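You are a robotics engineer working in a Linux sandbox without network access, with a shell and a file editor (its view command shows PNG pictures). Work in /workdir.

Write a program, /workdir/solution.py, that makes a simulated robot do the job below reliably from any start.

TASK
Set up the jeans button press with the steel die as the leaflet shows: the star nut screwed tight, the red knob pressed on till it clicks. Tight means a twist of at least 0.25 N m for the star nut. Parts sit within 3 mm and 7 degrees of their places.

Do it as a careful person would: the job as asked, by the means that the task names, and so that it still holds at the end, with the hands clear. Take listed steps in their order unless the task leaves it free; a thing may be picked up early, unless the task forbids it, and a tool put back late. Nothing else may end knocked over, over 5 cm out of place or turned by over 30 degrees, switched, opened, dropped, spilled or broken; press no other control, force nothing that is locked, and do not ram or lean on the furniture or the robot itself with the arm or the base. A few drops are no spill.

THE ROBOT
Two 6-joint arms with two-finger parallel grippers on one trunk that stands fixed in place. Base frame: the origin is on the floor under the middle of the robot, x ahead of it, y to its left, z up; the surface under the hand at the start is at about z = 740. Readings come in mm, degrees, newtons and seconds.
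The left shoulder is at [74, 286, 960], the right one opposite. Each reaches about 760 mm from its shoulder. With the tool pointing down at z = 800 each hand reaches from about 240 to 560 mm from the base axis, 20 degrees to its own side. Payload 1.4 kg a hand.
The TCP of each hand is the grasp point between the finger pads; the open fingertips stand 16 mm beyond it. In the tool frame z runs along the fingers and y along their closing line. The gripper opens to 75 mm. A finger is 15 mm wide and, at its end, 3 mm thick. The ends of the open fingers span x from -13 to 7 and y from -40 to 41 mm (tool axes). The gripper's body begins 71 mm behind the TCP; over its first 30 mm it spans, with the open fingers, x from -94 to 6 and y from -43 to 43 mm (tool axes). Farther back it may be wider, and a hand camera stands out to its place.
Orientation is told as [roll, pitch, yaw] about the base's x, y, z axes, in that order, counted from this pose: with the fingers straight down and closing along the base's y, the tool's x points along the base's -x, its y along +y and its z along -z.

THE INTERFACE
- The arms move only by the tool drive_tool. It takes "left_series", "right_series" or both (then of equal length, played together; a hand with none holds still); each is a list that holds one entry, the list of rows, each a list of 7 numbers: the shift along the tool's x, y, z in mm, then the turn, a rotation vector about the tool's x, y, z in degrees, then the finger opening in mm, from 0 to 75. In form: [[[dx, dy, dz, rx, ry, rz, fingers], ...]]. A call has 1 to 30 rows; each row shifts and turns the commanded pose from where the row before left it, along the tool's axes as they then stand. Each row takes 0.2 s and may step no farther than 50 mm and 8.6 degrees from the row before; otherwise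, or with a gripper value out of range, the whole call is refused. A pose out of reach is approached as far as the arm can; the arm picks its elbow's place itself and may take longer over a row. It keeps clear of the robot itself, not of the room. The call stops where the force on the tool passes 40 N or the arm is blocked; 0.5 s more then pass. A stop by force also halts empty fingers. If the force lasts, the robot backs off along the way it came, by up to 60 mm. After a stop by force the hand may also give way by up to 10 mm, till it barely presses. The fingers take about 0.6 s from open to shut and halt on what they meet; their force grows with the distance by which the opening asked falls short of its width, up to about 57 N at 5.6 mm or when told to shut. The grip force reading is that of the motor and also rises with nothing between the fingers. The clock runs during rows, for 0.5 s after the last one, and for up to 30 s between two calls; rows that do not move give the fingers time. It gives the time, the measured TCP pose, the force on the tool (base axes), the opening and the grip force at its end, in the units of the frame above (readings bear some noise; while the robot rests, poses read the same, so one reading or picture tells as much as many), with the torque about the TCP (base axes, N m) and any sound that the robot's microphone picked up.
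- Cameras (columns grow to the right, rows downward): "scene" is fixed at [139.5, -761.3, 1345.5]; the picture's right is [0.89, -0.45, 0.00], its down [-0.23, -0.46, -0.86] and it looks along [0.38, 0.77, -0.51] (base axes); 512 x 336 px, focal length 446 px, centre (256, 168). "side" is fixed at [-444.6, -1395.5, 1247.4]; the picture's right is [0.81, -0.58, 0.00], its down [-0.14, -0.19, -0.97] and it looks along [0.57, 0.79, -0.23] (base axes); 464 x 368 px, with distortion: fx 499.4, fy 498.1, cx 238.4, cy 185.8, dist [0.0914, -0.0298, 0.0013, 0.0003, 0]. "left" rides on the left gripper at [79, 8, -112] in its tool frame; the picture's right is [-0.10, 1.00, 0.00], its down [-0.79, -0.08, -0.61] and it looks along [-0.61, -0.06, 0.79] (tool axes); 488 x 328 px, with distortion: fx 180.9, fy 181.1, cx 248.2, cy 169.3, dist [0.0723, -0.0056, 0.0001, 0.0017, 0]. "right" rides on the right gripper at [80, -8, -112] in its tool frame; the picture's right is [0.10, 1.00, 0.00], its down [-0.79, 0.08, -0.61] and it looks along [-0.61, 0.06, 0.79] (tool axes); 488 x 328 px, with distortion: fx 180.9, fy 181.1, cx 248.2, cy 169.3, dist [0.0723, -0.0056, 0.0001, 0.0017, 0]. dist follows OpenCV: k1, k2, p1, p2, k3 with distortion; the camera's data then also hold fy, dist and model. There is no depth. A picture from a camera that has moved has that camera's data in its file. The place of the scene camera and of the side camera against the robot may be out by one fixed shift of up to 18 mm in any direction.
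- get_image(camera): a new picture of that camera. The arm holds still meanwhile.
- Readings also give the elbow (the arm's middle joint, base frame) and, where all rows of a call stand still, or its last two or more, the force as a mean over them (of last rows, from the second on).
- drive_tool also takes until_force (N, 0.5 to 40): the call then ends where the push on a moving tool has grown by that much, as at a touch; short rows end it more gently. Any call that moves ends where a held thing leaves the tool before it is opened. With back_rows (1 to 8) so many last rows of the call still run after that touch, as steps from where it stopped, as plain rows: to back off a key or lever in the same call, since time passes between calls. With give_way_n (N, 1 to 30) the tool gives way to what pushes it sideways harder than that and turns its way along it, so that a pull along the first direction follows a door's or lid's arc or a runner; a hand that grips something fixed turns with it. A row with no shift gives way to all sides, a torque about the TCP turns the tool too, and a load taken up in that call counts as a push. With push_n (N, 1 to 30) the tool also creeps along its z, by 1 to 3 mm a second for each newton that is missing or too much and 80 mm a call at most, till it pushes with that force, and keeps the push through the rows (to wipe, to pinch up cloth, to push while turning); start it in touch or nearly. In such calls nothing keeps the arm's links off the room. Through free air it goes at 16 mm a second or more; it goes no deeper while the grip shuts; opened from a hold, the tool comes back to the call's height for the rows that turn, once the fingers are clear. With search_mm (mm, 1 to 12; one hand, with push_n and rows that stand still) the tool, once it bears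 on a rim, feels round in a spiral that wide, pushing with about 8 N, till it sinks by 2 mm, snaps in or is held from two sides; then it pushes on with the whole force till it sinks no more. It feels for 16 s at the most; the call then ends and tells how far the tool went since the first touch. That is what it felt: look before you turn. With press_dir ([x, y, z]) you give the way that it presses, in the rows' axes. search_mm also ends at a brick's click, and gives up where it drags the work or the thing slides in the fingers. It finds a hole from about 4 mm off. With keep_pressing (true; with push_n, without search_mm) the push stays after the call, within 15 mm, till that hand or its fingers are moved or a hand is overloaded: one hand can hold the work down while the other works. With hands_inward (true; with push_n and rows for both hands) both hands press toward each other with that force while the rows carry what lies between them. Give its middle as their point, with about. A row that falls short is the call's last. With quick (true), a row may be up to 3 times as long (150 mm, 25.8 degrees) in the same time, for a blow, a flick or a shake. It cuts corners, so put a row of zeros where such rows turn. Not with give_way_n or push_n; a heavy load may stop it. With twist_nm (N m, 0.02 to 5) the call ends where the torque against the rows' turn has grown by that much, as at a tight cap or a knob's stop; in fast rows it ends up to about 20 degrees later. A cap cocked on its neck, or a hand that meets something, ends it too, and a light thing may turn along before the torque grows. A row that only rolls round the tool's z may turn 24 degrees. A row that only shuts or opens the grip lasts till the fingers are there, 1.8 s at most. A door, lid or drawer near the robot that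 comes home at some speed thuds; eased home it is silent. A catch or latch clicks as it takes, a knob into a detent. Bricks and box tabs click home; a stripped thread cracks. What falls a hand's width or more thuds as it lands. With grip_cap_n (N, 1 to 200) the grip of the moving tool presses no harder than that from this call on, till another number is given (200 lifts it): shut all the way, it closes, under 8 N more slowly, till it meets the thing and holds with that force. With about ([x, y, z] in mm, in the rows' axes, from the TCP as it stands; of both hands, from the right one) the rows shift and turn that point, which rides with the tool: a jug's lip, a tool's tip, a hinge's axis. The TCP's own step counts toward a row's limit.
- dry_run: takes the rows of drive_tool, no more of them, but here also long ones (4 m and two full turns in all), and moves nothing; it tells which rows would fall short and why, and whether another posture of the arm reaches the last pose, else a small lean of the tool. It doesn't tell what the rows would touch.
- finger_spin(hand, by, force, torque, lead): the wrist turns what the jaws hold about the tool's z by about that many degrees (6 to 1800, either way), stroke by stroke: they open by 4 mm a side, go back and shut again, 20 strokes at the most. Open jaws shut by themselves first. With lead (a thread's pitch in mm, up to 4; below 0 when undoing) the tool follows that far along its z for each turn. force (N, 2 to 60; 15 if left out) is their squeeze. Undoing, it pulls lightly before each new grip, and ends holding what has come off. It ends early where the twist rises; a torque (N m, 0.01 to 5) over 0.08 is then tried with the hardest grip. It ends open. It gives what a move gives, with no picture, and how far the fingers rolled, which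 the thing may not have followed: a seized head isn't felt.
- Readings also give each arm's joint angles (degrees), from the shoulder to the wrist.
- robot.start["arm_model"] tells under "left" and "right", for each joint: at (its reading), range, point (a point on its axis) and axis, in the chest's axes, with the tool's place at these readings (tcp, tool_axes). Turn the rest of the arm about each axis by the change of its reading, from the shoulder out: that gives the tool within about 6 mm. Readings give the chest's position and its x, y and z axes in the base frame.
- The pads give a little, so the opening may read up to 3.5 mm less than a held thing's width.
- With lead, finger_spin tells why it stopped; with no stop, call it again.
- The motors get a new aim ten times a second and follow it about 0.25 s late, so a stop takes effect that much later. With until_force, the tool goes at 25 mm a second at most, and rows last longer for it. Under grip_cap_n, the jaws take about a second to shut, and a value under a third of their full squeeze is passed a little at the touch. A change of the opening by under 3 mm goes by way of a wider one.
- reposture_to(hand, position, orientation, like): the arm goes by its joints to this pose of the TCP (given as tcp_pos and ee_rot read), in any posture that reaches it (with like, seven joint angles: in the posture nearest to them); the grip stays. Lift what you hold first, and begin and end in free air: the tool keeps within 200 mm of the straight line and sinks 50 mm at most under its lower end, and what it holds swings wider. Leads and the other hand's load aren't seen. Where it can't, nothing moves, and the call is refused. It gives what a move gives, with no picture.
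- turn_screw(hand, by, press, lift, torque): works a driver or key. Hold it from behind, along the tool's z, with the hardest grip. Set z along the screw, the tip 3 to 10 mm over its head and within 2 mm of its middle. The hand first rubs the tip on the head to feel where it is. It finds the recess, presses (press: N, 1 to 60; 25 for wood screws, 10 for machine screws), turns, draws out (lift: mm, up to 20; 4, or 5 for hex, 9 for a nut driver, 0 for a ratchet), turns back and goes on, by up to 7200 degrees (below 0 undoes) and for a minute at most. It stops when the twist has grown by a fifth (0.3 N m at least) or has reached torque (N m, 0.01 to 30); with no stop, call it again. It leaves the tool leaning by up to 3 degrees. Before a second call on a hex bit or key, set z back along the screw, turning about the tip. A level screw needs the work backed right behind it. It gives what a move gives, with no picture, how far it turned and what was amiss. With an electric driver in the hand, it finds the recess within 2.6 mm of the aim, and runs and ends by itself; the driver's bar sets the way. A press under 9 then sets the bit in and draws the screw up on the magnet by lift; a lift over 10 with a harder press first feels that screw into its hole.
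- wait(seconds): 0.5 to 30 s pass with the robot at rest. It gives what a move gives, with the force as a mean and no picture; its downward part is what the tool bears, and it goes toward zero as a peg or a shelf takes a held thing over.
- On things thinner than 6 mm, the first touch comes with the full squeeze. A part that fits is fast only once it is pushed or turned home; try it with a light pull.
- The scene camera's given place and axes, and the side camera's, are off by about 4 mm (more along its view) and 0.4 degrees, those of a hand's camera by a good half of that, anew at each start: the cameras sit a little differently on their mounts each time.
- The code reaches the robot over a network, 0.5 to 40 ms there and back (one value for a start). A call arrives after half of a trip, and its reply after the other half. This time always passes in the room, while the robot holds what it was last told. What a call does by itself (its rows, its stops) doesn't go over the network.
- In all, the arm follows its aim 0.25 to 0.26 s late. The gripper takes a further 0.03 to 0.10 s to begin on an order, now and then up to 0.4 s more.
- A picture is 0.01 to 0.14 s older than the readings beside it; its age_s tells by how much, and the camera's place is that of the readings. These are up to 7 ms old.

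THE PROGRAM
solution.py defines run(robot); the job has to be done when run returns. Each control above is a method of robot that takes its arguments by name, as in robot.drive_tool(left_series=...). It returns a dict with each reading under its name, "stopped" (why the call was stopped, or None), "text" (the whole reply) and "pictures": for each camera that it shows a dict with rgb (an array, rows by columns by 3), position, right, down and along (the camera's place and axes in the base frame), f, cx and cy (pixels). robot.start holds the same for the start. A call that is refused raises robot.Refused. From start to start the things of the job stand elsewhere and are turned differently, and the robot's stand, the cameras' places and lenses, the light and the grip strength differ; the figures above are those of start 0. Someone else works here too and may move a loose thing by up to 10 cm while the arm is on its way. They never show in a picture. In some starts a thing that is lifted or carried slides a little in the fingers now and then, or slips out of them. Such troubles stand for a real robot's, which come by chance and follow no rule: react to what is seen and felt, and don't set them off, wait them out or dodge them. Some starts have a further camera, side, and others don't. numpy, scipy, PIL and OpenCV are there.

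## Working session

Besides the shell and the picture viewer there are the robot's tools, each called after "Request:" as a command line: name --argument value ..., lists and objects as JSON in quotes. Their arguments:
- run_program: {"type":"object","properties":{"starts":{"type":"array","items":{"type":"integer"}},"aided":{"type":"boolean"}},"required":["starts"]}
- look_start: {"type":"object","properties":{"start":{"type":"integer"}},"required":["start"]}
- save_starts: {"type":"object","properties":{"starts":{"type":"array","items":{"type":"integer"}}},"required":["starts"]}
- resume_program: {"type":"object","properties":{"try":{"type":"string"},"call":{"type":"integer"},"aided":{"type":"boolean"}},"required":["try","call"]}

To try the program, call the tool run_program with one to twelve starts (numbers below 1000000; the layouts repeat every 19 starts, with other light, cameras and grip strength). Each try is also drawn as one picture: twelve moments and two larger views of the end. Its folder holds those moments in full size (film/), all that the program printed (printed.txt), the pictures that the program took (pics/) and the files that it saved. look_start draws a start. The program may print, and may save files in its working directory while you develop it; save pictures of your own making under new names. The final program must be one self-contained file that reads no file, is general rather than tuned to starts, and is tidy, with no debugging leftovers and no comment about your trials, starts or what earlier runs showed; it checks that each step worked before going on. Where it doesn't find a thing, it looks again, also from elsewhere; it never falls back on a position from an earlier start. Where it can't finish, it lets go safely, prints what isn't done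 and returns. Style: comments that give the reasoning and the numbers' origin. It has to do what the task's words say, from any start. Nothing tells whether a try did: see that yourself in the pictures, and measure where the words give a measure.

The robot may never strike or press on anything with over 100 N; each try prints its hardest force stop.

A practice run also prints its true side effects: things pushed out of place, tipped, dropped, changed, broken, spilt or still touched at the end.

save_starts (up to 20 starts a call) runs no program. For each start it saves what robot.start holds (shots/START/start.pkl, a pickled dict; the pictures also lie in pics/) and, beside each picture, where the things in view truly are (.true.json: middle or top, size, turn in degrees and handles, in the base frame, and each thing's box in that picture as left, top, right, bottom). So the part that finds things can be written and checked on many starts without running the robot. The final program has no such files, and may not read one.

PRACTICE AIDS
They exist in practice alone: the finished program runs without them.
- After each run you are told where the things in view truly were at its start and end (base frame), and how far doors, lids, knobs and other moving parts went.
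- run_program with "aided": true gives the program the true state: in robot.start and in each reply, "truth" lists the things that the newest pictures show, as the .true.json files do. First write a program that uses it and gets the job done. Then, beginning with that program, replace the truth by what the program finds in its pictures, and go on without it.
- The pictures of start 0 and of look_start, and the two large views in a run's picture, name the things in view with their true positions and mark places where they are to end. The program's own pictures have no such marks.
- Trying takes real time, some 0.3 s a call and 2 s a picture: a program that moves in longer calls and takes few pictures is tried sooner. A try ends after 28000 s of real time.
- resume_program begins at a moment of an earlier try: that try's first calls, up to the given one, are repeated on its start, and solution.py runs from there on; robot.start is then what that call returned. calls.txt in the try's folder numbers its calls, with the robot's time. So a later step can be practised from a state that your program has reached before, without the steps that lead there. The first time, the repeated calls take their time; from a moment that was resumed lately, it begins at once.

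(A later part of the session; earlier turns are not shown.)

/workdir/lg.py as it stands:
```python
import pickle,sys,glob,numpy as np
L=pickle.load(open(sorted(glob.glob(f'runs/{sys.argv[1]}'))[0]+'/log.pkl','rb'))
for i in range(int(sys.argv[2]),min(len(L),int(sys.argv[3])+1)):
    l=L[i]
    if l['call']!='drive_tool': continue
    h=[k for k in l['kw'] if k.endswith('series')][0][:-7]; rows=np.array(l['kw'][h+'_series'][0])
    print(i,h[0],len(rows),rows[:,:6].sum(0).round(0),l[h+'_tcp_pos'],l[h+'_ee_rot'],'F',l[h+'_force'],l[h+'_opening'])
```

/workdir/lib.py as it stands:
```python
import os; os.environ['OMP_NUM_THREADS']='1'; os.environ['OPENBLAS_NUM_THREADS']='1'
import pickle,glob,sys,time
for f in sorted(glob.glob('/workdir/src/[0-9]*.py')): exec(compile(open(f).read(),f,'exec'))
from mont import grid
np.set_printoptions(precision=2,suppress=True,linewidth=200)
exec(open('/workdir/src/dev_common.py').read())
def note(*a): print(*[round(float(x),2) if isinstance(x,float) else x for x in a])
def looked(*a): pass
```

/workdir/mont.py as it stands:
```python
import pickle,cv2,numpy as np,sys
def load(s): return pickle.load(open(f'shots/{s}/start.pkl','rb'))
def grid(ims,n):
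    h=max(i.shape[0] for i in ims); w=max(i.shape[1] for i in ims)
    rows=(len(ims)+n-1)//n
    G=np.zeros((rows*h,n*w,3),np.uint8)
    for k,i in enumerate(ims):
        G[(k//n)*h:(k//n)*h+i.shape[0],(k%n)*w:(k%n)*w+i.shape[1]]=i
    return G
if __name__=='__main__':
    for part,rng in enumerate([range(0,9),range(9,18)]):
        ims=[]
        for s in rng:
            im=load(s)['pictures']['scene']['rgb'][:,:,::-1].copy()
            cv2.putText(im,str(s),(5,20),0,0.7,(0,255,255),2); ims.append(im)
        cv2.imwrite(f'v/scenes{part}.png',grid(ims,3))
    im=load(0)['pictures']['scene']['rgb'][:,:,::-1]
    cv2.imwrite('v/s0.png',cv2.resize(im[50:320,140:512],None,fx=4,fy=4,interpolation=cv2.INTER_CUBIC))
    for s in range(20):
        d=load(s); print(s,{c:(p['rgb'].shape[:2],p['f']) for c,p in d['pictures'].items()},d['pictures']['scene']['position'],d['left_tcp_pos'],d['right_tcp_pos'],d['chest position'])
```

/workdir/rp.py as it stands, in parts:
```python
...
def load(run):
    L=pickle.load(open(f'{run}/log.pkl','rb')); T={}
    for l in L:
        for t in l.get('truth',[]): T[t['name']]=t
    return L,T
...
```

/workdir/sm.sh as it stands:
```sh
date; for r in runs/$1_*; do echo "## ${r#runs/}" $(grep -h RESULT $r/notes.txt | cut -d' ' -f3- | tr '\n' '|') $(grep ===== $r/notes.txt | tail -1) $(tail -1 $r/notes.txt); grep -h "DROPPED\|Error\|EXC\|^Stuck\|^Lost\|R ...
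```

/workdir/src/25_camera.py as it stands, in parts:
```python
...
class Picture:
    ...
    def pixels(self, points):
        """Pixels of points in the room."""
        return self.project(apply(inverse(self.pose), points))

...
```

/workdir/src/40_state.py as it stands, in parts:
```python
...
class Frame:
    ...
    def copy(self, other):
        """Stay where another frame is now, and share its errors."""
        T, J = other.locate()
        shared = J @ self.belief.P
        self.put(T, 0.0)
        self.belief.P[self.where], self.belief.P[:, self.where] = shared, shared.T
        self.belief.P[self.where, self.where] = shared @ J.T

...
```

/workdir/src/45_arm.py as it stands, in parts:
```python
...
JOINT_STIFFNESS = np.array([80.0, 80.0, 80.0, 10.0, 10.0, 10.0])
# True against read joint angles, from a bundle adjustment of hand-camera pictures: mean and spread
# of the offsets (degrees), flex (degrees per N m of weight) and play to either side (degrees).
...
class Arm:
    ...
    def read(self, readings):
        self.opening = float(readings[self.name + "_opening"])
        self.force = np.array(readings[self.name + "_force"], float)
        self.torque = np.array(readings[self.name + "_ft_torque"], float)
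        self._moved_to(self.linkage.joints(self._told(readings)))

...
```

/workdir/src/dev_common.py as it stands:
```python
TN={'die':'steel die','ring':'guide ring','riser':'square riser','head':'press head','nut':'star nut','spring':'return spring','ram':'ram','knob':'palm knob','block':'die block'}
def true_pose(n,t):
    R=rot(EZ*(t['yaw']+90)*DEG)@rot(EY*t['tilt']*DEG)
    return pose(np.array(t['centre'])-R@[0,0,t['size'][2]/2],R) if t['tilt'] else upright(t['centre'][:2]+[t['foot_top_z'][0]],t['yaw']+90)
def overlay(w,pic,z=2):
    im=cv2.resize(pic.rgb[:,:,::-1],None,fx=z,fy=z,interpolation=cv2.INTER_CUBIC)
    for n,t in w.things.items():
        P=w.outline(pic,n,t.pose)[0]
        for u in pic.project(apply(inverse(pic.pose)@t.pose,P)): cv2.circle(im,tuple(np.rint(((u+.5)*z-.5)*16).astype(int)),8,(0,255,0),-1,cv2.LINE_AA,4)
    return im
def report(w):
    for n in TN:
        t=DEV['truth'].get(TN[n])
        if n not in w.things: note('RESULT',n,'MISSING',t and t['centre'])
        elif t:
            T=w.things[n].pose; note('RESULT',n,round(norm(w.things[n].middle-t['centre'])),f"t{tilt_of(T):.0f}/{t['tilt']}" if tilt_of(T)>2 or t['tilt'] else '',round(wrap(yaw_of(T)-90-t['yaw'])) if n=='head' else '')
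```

Request:
run_program --starts '[9,12,15,0,10,4]' --aided true

```text
start 9: the program ran to its end; ended at 742 s after 382 calls; force stops 0; side effects: none; picture: runs/015_start9/film.png
truly, at the start (base frame, mm): steel die middle [496.0, -121.0, 753.0], turned -107.0 degrees; guide ring middle [353.0, -84.0, 749.0], turned 15.0 degrees; square riser middle [484.0, 188.0, 765.0], turned 95.0 degrees; press head middle [387.0, 181.0, 754.0], turned -146.0 degrees; return spring middle [461.0, 80.0, 754.0], turned -33.0 degrees; ram middle [592.0, 62.0, 783.0], turned 83.0 degrees; star nut middle [378.0, -2.0, 750.0], turned 13.0 degrees; palm knob middle [286.0, -104.0, 756.0], turned -46.0 degrees; eyelet die middle [480.0, -165.0, 771.0], turned -90.0 degrees; die block middle [480.0, -165.0, 755.0], turned -90.0 degrees; yellow t-shirt middle [406.0, -387.0, 761.0], its own corners (two of the hem, then the upper outer ends) [[339.0, -349.0, 742.0], [456.0, -472.0, 742.0], [464.0, -439.0, 780.0], [356.0, -282.0, 741.0]], the middle of its top edge [503.0, -406.0, 744.0], 24% lying open
truly, at the end (base frame, mm): steel die middle [390.0, 74.0, 753.0], turned -132.0 degrees; guide ring middle [353.0, -84.0, 749.0], turned 15.0 degrees; square riser middle [540.0, 154.0, 765.0], turned 92.0 degrees; press head middle [387.0, 181.0, 754.0], turned -146.0 degrees; return spring middle [461.0, 80.0, 754.0], turned -33.0 degrees; ram middle [592.0, 62.0, 783.0], turned 83.0 degrees; star nut middle [378.0, -2.0, 750.0], turned 13.0 degrees; palm knob middle [286.0, -104.0, 756.0], turned -46.0 degrees; eyelet die middle [480.0, -165.0, 771.0], turned -90.0 degrees; die block middle [480.0, -165.0, 755.0], turned -90.0 degrees; leaflet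 middle [775.0, 81.0, 873.0], turned -86.0 degrees
the fingers closed to 20 mm on the die; trying again
the fingers closed to 20 mm on the die; trying again
the fingers closed to 20 mm on the die; trying again
the fingers closed to 20 mm on the die; trying again
the fingers closed to 20 mm on the die; trying again
the fingers closed to 20 mm on the die; trying again
the fingers closed to 20 mm on the die; trying again
the fingers closed to 20 mm on the die; trying again
the fingers closed to 20 mm on the die; trying again
the fingers closed to 20 mm on the die; trying again
the fingers closed to 20 mm on the die; trying again
CRASH ^^^^^^^^^^
  File "solution.py", line 2237, in bring
    raise Stuck(f"the {name} could not be fitted")
<run_path>.Stuck: the die could not be fitted

start 12: the program ran to its end; ended at 1102 s after 623 calls; force stops 0; side effects: none; picture: runs/015_start12/film.png
truly, at the start (base frame, mm): steel die middle [579.0, -50.0, 751.0], turned 87.0 degrees; guide ring middle [308.0, 30.0, 749.0], turned 138.0 degrees; square riser middle [470.0, 211.0, 765.0], turned 133.0 degrees; press head middle [440.0, 103.0, 754.0], turned -5.0 degrees; return spring middle [548.0, -178.0, 754.0], turned 85.0 degrees; ram middle [315.0, -245.0, 783.0], turned -68.0 degrees; star nut middle [283.0, -134.0, 750.0], turned -11.0 degrees; palm knob middle [529.0, -271.0, 756.0], turned -89.0 degrees; yellow t-shirt middle [356.0, -387.0, 761.0], its own corners (two of the hem, then the upper outer ends) [[289.0, -349.0, 742.0], [406.0, -472.0, 742.0], [414.0, -439.0, 780.0], [306.0, -282.0, 741.0]], the middle of its top edge [453.0, -406.0, 744.0], 24% lying open; eyelet die middle [430.0, -165.0, 771.0], turned -90.0 degrees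; die block middle [430.0, -165.0, 755.0], turned -90.0 degrees
truly, at the end (base frame, mm): steel die middle [415.0, -20.0, 761.0], turned 79.0 degrees; guide ring middle [414.0, -20.0, 769.0], turned 93.0 degrees; square riser middle [491.0, -20.0, 785.0], turned 180.0 degrees; press head middle [453.0, -20.0, 824.0], turned -90.0 degrees; return spring middle [548.0, -178.0, 754.0], turned 85.0 degrees; ram middle [315.0, -245.0, 783.0], turned -68.0 degrees; star nut middle [491.0, -20.0, 848.0], turned -26.0 degrees; palm knob middle [529.0, -271.0, 756.0], turned -89.0 degrees; yellow t-shirt middle [356.0, -387.0, 761.0], its own corners (two of the hem, then the upper outer ends) [[289.0, -349.0, 742.0], [406.0, -472.0, 742.0], [414.0, -439.0, 780.0], [306.0, -282.0, 741.0]], the middle of its top edge [453.0, -406.0, 744.0], 24% lying open; eyelet die middle [430.0, -165.0, 771.0], turned -90.0 degrees; die block middle [430.0, -165.0, 755.0], turned -90.0 degrees
the die does not show in its place; trying again
the nut slipped out of the fingers; trying again
CRASH ~^^^^^^
  File "solution.py", line 1830, in find
    raise Stuck(f"the {name} is nowhere to be seen")
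<run_path>.Stuck: the nut is nowhere to be seen

start 15: the program ran to its end; ended at 721 s after 499 calls; force stops 0; side effects: none; picture: runs/015_start15/film.png
truly, at the start (base frame, mm): steel die middle [555.0, 172.0, 753.0], turned -159.0 degrees; guide ring middle [453.0, 284.0, 749.0], turned 16.0 degrees; square riser middle [610.0, 51.0, 765.0], turned -131.0 degrees; press head middle [339.0, -7.0, 754.0], turned 111.0 degrees; return spring middle [551.0, -178.0, 754.0], turned 66.0 degrees; ram middle [416.0, -198.0, 783.0], turned 147.0 degrees; star nut middle [560.0, 239.0, 750.0], turned 139.0 degrees; palm knob middle [402.0, 160.0, 756.0], turned -26.0 degrees; eyelet die middle [480.0, -115.0, 771.0], turned -90.0 degrees; die block middle [480.0, -115.0, 755.0], turned -90.0 degrees; yellow t-shirt middle [406.0, -336.0, 761.0], its own corners (two of the hem, then the upper outer ends) [[339.0, -299.0, 742.0], [456.0, -421.0, 742.0], [464.0, -389.0, 780.0], [356.0, -232.0, 741.0]], the middle of its top edge [503.0, -355.0, 744.0], 24% lying open
truly, at the end (base frame, mm): steel die middle [465.0, 30.0, 761.0], turned 141.0 degrees; guide ring middle [465.0, 29.0, 769.0], turned -80.0 degrees; square riser middle [541.0, 30.0, 785.0], turned -89.0 degrees; press head middle [503.0, 30.0, 824.0], turned -90.0 degrees; return spring middle [465.0, 31.0, 847.0], turned 90.0 degrees; ram middle [465.0, 30.0, 840.0], turned 160.0 degrees; star nut middle [541.0, 30.0, 848.0], turned 107.0 degrees; palm knob middle [465.0, 30.0, 890.0], turned -41.0 degrees; yellow t-shirt middle [406.0, -336.0, 761.0], its own corners (two of the hem, then the upper outer ends) [[339.0, -299.0, 742.0], [456.0, -421.0, 742.0],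 [464.0, -389.0, 780.0], [356.0, -232.0, 741.0]], the middle of its top edge [503.0, -355.0, 744.0], 24% lying open; eyelet die middle [480.0, -115.0, 771.0], turned -90.0 degrees; die block middle [480.0, -115.0, 755.0], turned -90.0 degrees
the riser does not show in its place; trying again
done

start 0: the program ran to its end; ended at 230 s after 125 calls; force stops 0; side effects: none; picture: runs/015_start0/film.png
truly, at the start (base frame, mm): steel die middle [489.0, -72.0, 753.0], turned -69.0 degrees; guide ring middle [391.0, -61.0, 749.0], turned -36.0 degrees; square riser middle [575.0, 102.0, 765.0], turned -31.0 degrees; press head middle [358.0, 78.0, 754.0], turned -141.0 degrees; return spring middle [346.0, -170.0, 754.0], turned -78.0 degrees; ram middle [455.0, -171.0, 787.0], turned -143.0 degrees; star nut middle [317.0, -236.0, 750.0], turned -116.0 degrees; palm knob middle [316.0, -66.0, 756.0], turned -134.0 degrees; eyelet die middle [506.0, -196.0, 771.0], turned -84.0 degrees; die block middle [506.0, -196.0, 755.0], turned -84.0 degrees; yellow t-shirt middle [406.0, -387.0, 761.0], its own corners (two of the hem, then the upper outer ends) [[339.0, -349.0, 742.0], [456.0, -472.0, 742.0], [464.0, -439.0, 780.0], [356.0, -282.0, 741.0]], the middle of its top edge [503.0, -406.0, 744.0], 24% lying open
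truly, at the end (base frame, mm): steel die middle [465.0, -20.0, 761.0], turned -129.0 degrees; guide ring middle [464.0, -20.0, 769.0], turned 34.0 degrees; square riser middle [575.0, 102.0, 765.0], turned -31.0 degrees; press head middle [358.0, 78.0, 754.0], turned -141.0 degrees; return spring middle [346.0, -170.0, 754.0], turned -78.0 degrees; ram middle [455.0, -171.0, 787.0], turned -143.0 degrees; star nut middle [317.0, -236.0, 750.0], turned -116.0 degrees; palm knob middle [316.0, -66.0, 756.0], turned -134.0 degrees; eyelet die middle [506.0, -196.0, 771.0], turned -84.0 degrees; die block middle [506.0, -196.0, 755.0], turned -84.0 degrees; leaflet middle [741.0, -138.0, 873.0], turned -90.0 degrees; yellow t-shirt middle [406.0, -387.0, 761.0], its own corners (two of the hem, then the upper outer ends) [[339.0, -349.0, 742.0], [456.0, -472.0, 742.0], [464.0, -439.0, 780.0], [356.0, -282.0, 741.0]], the middle of its top edge [503.0, -406.0, 744.0], 24% lying open
the right arm has no free way; trying again
CRASH ^^^
  File "solution.py", line 1643, in travel
    raise Stuck(f"the {arm.name} arm has no free way")
<run_path>.Stuck: the right arm has no free way

start 10: the program ran to its end; ended at 718 s after 436 calls; force stops 0; side effects: none; picture: runs/015_start10/film.png
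truly, at the start (base frame, mm): steel die middle [473.0, 76.0, 773.0], turned -13.0 degrees; guide ring middle [327.0, 309.0, 749.0], turned -138.0 degrees; square riser middle [424.0, 213.0, 765.0], turned -132.0 degrees; press head middle [564.0, 216.0, 754.0], turned 112.0 degrees; return spring middle [636.0, 290.0, 754.0], turned 16.0 degrees; ram middle [333.0, -113.0, 783.0], turned 168.0 degrees; star nut middle [503.0, 335.0, 750.0], turned 75.0 degrees; palm knob middle [496.0, 6.0, 756.0], turned 169.0 degrees; eyelet die middle [480.0, -65.0, 771.0], turned -90.0 degrees; die block middle [480.0, -65.0, 755.0], turned -90.0 degrees; yellow t-shirt middle [406.0, -287.0, 761.0], its own corners (two of the hem, then the upper outer ends) [[339.0, -249.0, 742.0], [456.0, -372.0, 742.0], [464.0, -339.0, 780.0], [356.0, -182.0, 741.0]], the middle of its top edge [503.0, -306.0, 744.0], 24% lying open
truly, at the end (base frame, mm): steel die middle [465.0, 80.0, 761.0], turned 25.0 degrees; guide ring middle [465.0, 80.0, 769.0], turned 126.0 degrees; square riser middle [541.0, 80.0, 785.0], turned -90.0 degrees; press head middle [503.0, 80.0, 824.0], turned -90.0 degrees; return spring middle [636.0, 290.0, 754.0], turned 16.0 degrees; ram middle [333.0, -113.0, 783.0], turned 168.0 degrees; star nut middle [541.0, 80.0, 848.0], turned -3.0 degrees; palm knob middle [496.0, 6.0, 756.0], turned 169.0 degrees; yellow t-shirt middle [406.0, -287.0, 761.0], its own corners (two of the hem, then the upper outer ends) [[339.0, -249.0, 742.0], [456.0, -372.0, 742.0], [464.0, -339.0, 780.0], [356.0, -182.0, 741.0]], the middle of its top edge [503.0, -306.0, 744.0], 24% lying open; eyelet die middle [480.0, -65.0, 771.0], turned -90.0 degrees; die block middle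 [480.0, -65.0, 755.0], turned -90.0 degrees
the nut does not show where it was left; trying again
CRASH ~^^^^^^
  File "solution.py", line 1830, in find
    raise Stuck(f"the {name} is nowhere to be seen")
<run_path>.Stuck: the nut is nowhere to be seen

start 4: the program ran to its end; ended at 676 s after 433 calls; force stops 0; side effects: none; picture: runs/015_start4/film.png
truly, at the start (base frame, mm): steel die middle [511.0, 288.0, 753.0], turned 134.0 degrees; guide ring middle [278.0, 128.0, 749.0], turned -97.0 degrees; square riser middle [311.0, 455.0, 765.0], turned -85.0 degrees; press head middle [217.0, 202.0, 754.0], turned 92.0 degrees; return spring middle [388.0, 433.0, 754.0], turned -177.0 degrees; ram middle [395.0, 187.0, 783.0], turned 48.0 degrees; star nut middle [249.0, 353.0, 750.0], turned 75.0 degrees; palm knob middle [340.0, 87.0, 756.0], turned -175.0 degrees; yellow t-shirt middle [561.0, -57.0, 761.0], its own corners (two of the hem, then the upper outer ends) [[487.0, -78.0, 742.0], [656.0, -82.0, 742.0], [638.0, -53.0, 780.0], [451.0, -18.0, 741.0]], the middle of its top edge [643.0, -1.0, 744.0], 24% lying open; eyelet die middle [456.0, 152.0, 771.0], turned -45.0 degrees; die block middle [456.0, 152.0, 755.0], turned -45.0 degrees; leaflet middle [565.0, 518.0, 873.0], turned -44.0 degrees
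truly, at the end (base frame, mm): steel die middle [343.0, 244.0, 761.0], turned 96.0 degrees; guide ring middle [343.0, 244.0, 769.0], turned -98.0 degrees; square riser middle [397.0, 298.0, 785.0], turned -135.0 degrees; press head middle [370.0, 271.0, 824.0], turned -45.0 degrees; return spring middle [343.0, 244.0, 847.0], turned 152.0 degrees; ram middle [343.0, 244.0, 840.0], turned 48.0 degrees; star nut middle [397.0, 298.0, 848.0], turned -26.0 degrees; palm knob middle [343.0, 244.0, 890.0], turned -145.0 degrees; eyelet die middle [456.0, 152.0, 771.0], turned -45.0 degrees; die block middle [456.0, 152.0, 755.0], turned -45.0 degrees; leaflet middle [565.0, 518.0, 873.0], turned -44.0 degrees; yellow t-shirt middle [561.0, -57.0, 761.0], its own corners (two of the hem, then the upper outer ends) [[487.0, -78.0, 742.0], [656.0, -82.0, 742.0], [638.0, -53.0, 780.0], [451.0, -18.0, 741.0]], the middle of its top edge [643.0, -1.0, 744.0], 24% lying open
done
```

```bash
cd /workdir; sh sm.sh 015
```

```text
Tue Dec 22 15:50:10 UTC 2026
## 015_start0 die 3 |ring 3 |riser 4 |head 2 0|nut 2 |spring 2 |ram 3 |knob 2 |block 8 | [125] ===== riser {} [125] cpu 85 calls 125
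[24] DROPPED picture right {'base': 0.3093657970338991}
[125] EXC Stuck('the right arm has no free way') ([575.0, 102.0, 765.0], -31.0, 0, [740.0, 790.0], 0)
<run_path>.Stuck: the right arm has no free way
## 015_start10 die 2 |ring 1 |riser 2 |head 3 1|nut 3 |spring 3 |ram 3 |knob 3 |block 8 | [223] ===== nut {} [436] cpu 110 calls 436
[382] EXC Lost('the nut does not show where it was left') ([541.0, 80.0, 848.0], -3.0, 0, [838.0, 859.0], 0)
<run_path>.Stuck: the nut is nowhere to be seen
## 015_start12 die MISSING [579.0, -50.0, 751.0]|ring 7 |riser 7 |head 7 0|nut 7 |spring 8 |ram 7 |knob 8 |block 10 | [417] ===== nut {} [623] cpu 169 calls 623
[0] DROPPED picture right {'base': 0.198354974511853}
[228] EXC Lost('the die does not show in its place') ([350.0, 115.0, 751.0], 180.0, 90, [736.0, 766.0], 0)
[563] EXC Lost('the nut slipped out of the fingers') ([491.0, -20.0, 848.0], -26.0, 0, [838.0, 859.0], 0)
<run_path>.Stuck: the nut is nowhere to be seen
## 015_start15 die 2 |ring 3 |riser 2 |head 2 1|nut 2 |spring 1 |ram 2 |knob 2 |block 7 | [463] ===== knob {} [499] cpu 95 calls 499
[124] EXC Lost('the riser does not show in its place') ([610.0, 51.0, 765.0], -131.0, 0, [740.0, 790.0], 0)
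## 015_start4 die 2 |ring 2 |riser 2 |head 2 0|nut 2 |spring 1 |ram 2 |knob 2 |block 7 | [399] ===== knob {} [433] cpu 96 calls 433
## 015_start9 die 2 t180/180 |ring 1 |riser 64 |head 2 0|nut 2 |spring 1 |ram 1 |knob 2 |block 7 | [62] ===== die {'riser': 7} [382] cpu 169 calls 382
[24] DROPPED picture right {'base': 0.39492527953116824}
[96] EXC Lost('the fingers closed to 20 mm on the die') ([381.0, 75.0, 753.0], -150.0, 179, [740.0, 766.0], 0)
[126] EXC Lost('the fingers closed to 20 mm on the die') ([381.0, 74.0, 753.0], -149.0, 180, [740.0, 766.0], 0)
[154] EXC Lost('the fingers closed to 20 mm on the die') ([381.0, 74.0, 753.0], -148.0, 180, [740.0, 766.0], 0)
[179] EXC Lost('the fingers closed to 20 mm on the die') ([383.0, 75.0, 754.0], -142.0, 178, [740.0, 767.0], 0)
[206] EXC Lost('the fingers closed to 20 mm on the die') ([386.0, 75.0, 753.0], -143.0, 180, [740.0, 766.0], 0)
```

```bash
cd /workdir; f=runs/015_start12/notes.txt; grep "try die\|FOUND die\|in seat" $f | cut -c1-150; grep -B4 "EXC" $f | cut -c1-190; python3 lg.py 015_start12 561 563; echo; f=runs/015_start10/notes.txt; grep -B4 "EXC" $f | cut -c1-170;  grep "in seat" $f; f=runs/015_start0/notes.txt; grep -B4 "EXC" $f | cut -c1-170;  python3 lg.py 015_start0 123 125; grep -B1 EXC runs/015_start15/notes.txt | cut -c1-150; grep -h " left \[" runs/015_*/notes.txt | wc -l
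```

```text
[61] try die 0.43 0.41 [] [580.93 -42.75 751.  ]
[67] try die 0.43 0.4 [] [581.93 -41.75 751.  ]
[72] try die 0.42 0.41 [] [580.93 -42.75 751.  ]
[96] try die 0.46 0.34 [] [ 448.93 -398.75  751.  ]
[100] try die 0.44 0.33 [] [ 449.93 -399.75  751.  ]
[106] try die 0.41 0.4 [] [580.93 -41.75 751.  ]
[109] try die 0.41 0.39 [] [580.93 -41.75 751.  ]
[109] try die 0.39 0.28 [] [ 446.93 -444.75  751.  ]
[133] try die 0.43 0.43 [] [580.82 -42.96 751.  ]
[139] try die 0.43 0.42 [] [580.82 -42.96 751.  ]
[144] try die 0.42 0.42 [] [580.82 -42.96 751.  ]
[149] try die 0.4 0.17 [] [726.82 380.04 751.  ]
[153] try die 0.38 0.32 [] [198.82 -75.96 751.  ]
[176] try die 0.43 0.35 [] [ 198.82 -565.96  751.  ]
[182] try die 0.43 0.43 [] [580.82 -41.96 751.  ]
[188] try die 0.43 0.44 [] [580.82 -41.96 751.  ]
[194] try die 0.42 0.45 [] [580.82 -42.96 751.  ]
[194] FOUND die 0.45 [580.87 -42.41 751.  ] 90.0 -0.59 ([579.0, -50.0, 751.0], 87.0, 90, [736.0, 766.0], 0)
[242] try die 0.48 0.48 [] [351.33 124.32 751.  ]
[247] try die 0.47 0.46 [] [351.33 124.32 751.  ]
[252] try die 0.46 0.43 [] [351.33 123.32 751.  ]
[258] try die 0.39 0.26 [] [201.33  15.32 751.  ]
[261] try die 0.35 0.23 [] [199.33 -78.68 751.  ]
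[261] FOUND die 0.48 [350.36 121.49 751.  ] 90.0 89.77 ([350.0, 115.0, 751.0], 180.0, 90, [736.0, 766.0], 0)
[581] in seat? nut 0.42 [0. 0. 0.]
[225]   look left base:0.83 head:0.78 block:0.90 riser:0.49 ring:0.76 die:0.29
[225] left [  65.85 -122.46   -4.09   69.64  -68.93  -68.35] ([350.0, 115.0, 751.0], 180.0, 90, [736.0, 766.0], 0)
[225] plan die 11.12
[228]   look left base:0.67 head:0.85 riser:0.75 ring:0.79 die:0.26
[228] EXC Lost('the die does not show in its place') ([350.0, 115.0, 751.0], 180.0, 90, [736.0, 766.0], 0)
--
[556] turn True 134.57 [-1.6 -0.1  1.3] [ 0.04  0.17 -0.03] 40.9 ([491.0, -20.0, 848.0], 5.0, 0, [838.0, 859.0], 0)
[560]   look left base:0.85 head:0.43 riser:0.84 nut:0.35
[560] nut 1842.32 0 [-0.16 -0.95 -0.85] ([491.0, -20.0, 848.0], 5.0, 0, [838.0, 859.0], 0)
[563]   TEXT stopped in row 26 (left hand): the held thing left the tool (reset)
[563] EXC Lost('the nut slipped out of the fingers') ([491.0, -20.0, 848.0], -26.0, 0, [838.0, 859.0], 0)
561 l 1 [ 4.  1.  0. -1.  0.  1.] [486.4, -22.6, 859.4] [-2.6, -38.0, 33.6] F [-1.6, 2.5, -0.9] 59.7
562 l 1 [0. 0. 0. 0. 0. 0.] [486.4, -23.1, 859.1] [-2.4, -37.9, 33.8] F [-6.5, 7.4, 0.4] 42.9
563 l 30 [12. 26.  4. 76.  3. 98.] [493.1, -39.6, 874.0] [-1.1, -46.9, -66.3] F [3.1, -1.2, 0.3] 0.0

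[379] tight 1955.06
[381]   look left base:0.75 head:0.51 block:0.81 riser:0.70 nut:0.16 ring:0.82 ram:0.73
[382]   look right base:0.72 head:0.33 block:0.86 knob:0.62 nut:0.20 ram:0.72
[382] left [ -4.34   9.41   1.41   0.85   1.51 156.01] ([541.0, 80.0, 848.0], -3.0, 0, [838.0, 859.0], 0)
[382] EXC Lost('the nut does not show where it was left') ([541.0, 80.0, 848.0], -3.0, 0, [838.0, 859.0], 0)
[397] in seat? nut 0.4 [-1.  0.  0.]
[125]   look left base:0.82 block:0.96 knob:0.65 nut:0.53 ring:0.86 spring:0.82 ram:0.71
[125] left [0.81 0.17 0.03 0.05 0.34 0.05] ([464.0, -20.0, 769.0], 34.0, 0, [760.0, 778.0], 0)
[125] ===== riser {}
[125] plan riser 2.6
[125] EXC Stuck('the right arm has no free way') ([575.0, 102.0, 765.0], -31.0, 0, [740.0, 790.0], 0)
123 r 4 [ -3.   0. -32.  -0.   0.   0.] [465.7, -15.5, 816.1] [0.6, -6.9, 91.8] F [7.9, 6.3, -0.4] 48.4
[124]   look left base:0.71 block:0.79 riser:0.44 spring:0.85
[124] EXC Lost('the riser does not show in its place') ([610.0, 51.0, 765.0], -131.0, 0, [740.0, 790.0], 0)
30
```

```bash
cd /workdir; cat > crop.py <<'E'
import sys,glob,pickle
exec(open('lib.py').read())
# crop.py name half  run:call ...   -> raw and overlay crops round the true place of a thing
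ims=[]; n=sys.argv[1]; h=int(sys.argv[2]); C={}
for a in sys.argv[3:]:
    r,cs=a.split(':'); L=pickle.load(open(f'runs/{r}/log.pkl','rb'))
    for c in map(int,cs.split(',')):
        t=[t for l in L[:c+1] for t in l.get('truth',[]) if t['name']==TN[n]][-1]; cam=L[c]['kw']['camera']; p=Picture(cam,L[c]['pictures'][cam]); p.pose=p.told; u=p.pixels(np.array(t['centre']))
        A=cv2.resize(cv2.getRectSubPix(p.rgb[:,:,::-1].copy(),(2*h,2*h),tuple(map(float,u))),(240,240),interpolation=cv2.INTER_CUBIC)
        f=glob.glob(f'runs/{r}/ov/{c:03d}_{cam}.jpg') or glob.glob(f'runs/{r}/ov/{c+1:03d}_{cam}.jpg')
        B=cv2.resize(cv2.getRectSubPix(cv2.imread(f[0]),(4*h,4*h),tuple(map(float,2*u+.5))),(240,240),interpolation=cv2.INTER_CUBIC); cv2.putText(A,str(c),(3,14),0,.5,(0,255,255)); ims.append(np.vstack([A,B]))
cv2.imwrite('v/a.png',np.hstack(ims))
E
python3 crop.py die 30 015_start12:61,67,188,225,228; cp v/a.png v/b.png; python3 crop.py nut 60 015_start10:381,382 015_start12:560; grep "\] nut \|turn \|more" runs/015_start10/notes.txt | tail -14 | cut -c1-130
```

```text
[342] turn True 134.64 [-1.5  0.8  1.4] [-0.11  0.29 -0.03] 41.1 ([541.0, 80.0, 850.0], 79.0, 0, [840.0, 861.0], 0)
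[346] nut 1435.87 1.02 [ 0.91 -0.78 -1.77] ([541.0, 80.0, 850.0], 79.0, 0, [840.0, 861.0], 0)
[351] turn True 134.52 [-1.3  0.5  2.6] [0.   0.09 0.03] 43.2 ([541.0, 80.0, 850.0], -55.0, 0, [839.0, 860.0], 0)
[355] nut 1570.39 0.46 [-0.33  0.07 -0.99] ([541.0, 80.0, 850.0], -55.0, 0, [839.0, 860.0], 0)
[359] turn True 134.77 [-1.8  1.   2.9] [-0.08 -0.13  0.04] 42.1 ([541.0, 80.0, 849.0], 169.0, 0, [838.0, 859.0], 0)
[363] nut 1705.16 0 [ 1.04  1.43 -0.36] ([541.0, 80.0, 849.0], 169.0, 0, [838.0, 859.0], 0)
[365] turn False 109.97 [ 2.  -1.6  2.4] [ 0.21 -0.12 -0.06] 38.1 ([541.0, 80.0, 848.0], 57.0, 0, [838.0, 859.0], 0)
[366] more 111.82 [-1.9  0.1 -2. ] [-0.11 -0.1   0.06] 38.1
[367] more 115.08 [-1.5  0.3 -1.8] [ 0.02 -0.14  0.14] 38.1
[368] turn True 134.68 [-3.7  0.   1.8] [-0.05 -0.3   0.21] 38.1 ([541.0, 80.0, 848.0], 32.0, 0, [838.0, 859.0], 0)
[372] nut 1839.83 0 [-0.1  -0.65 -0.25] ([541.0, 80.0, 848.0], 32.0, 0, [838.0, 859.0], 0)
[375] turn False 113.42 [-0.3  1.1  1.4] [ 0.05 -0.14  0.24] 38.4 ([541.0, 80.0, 848.0], -3.0, 0, [838.0, 859.0], 0)
[376] more 113.95 [-4.3 -0.4  0. ] [ 0.19 -0.39  0.91] 38.4
[377] more 115.23 [-4.8 -3.3 -0.9] [ 0.39 -0.45  1.45] 38.4
```

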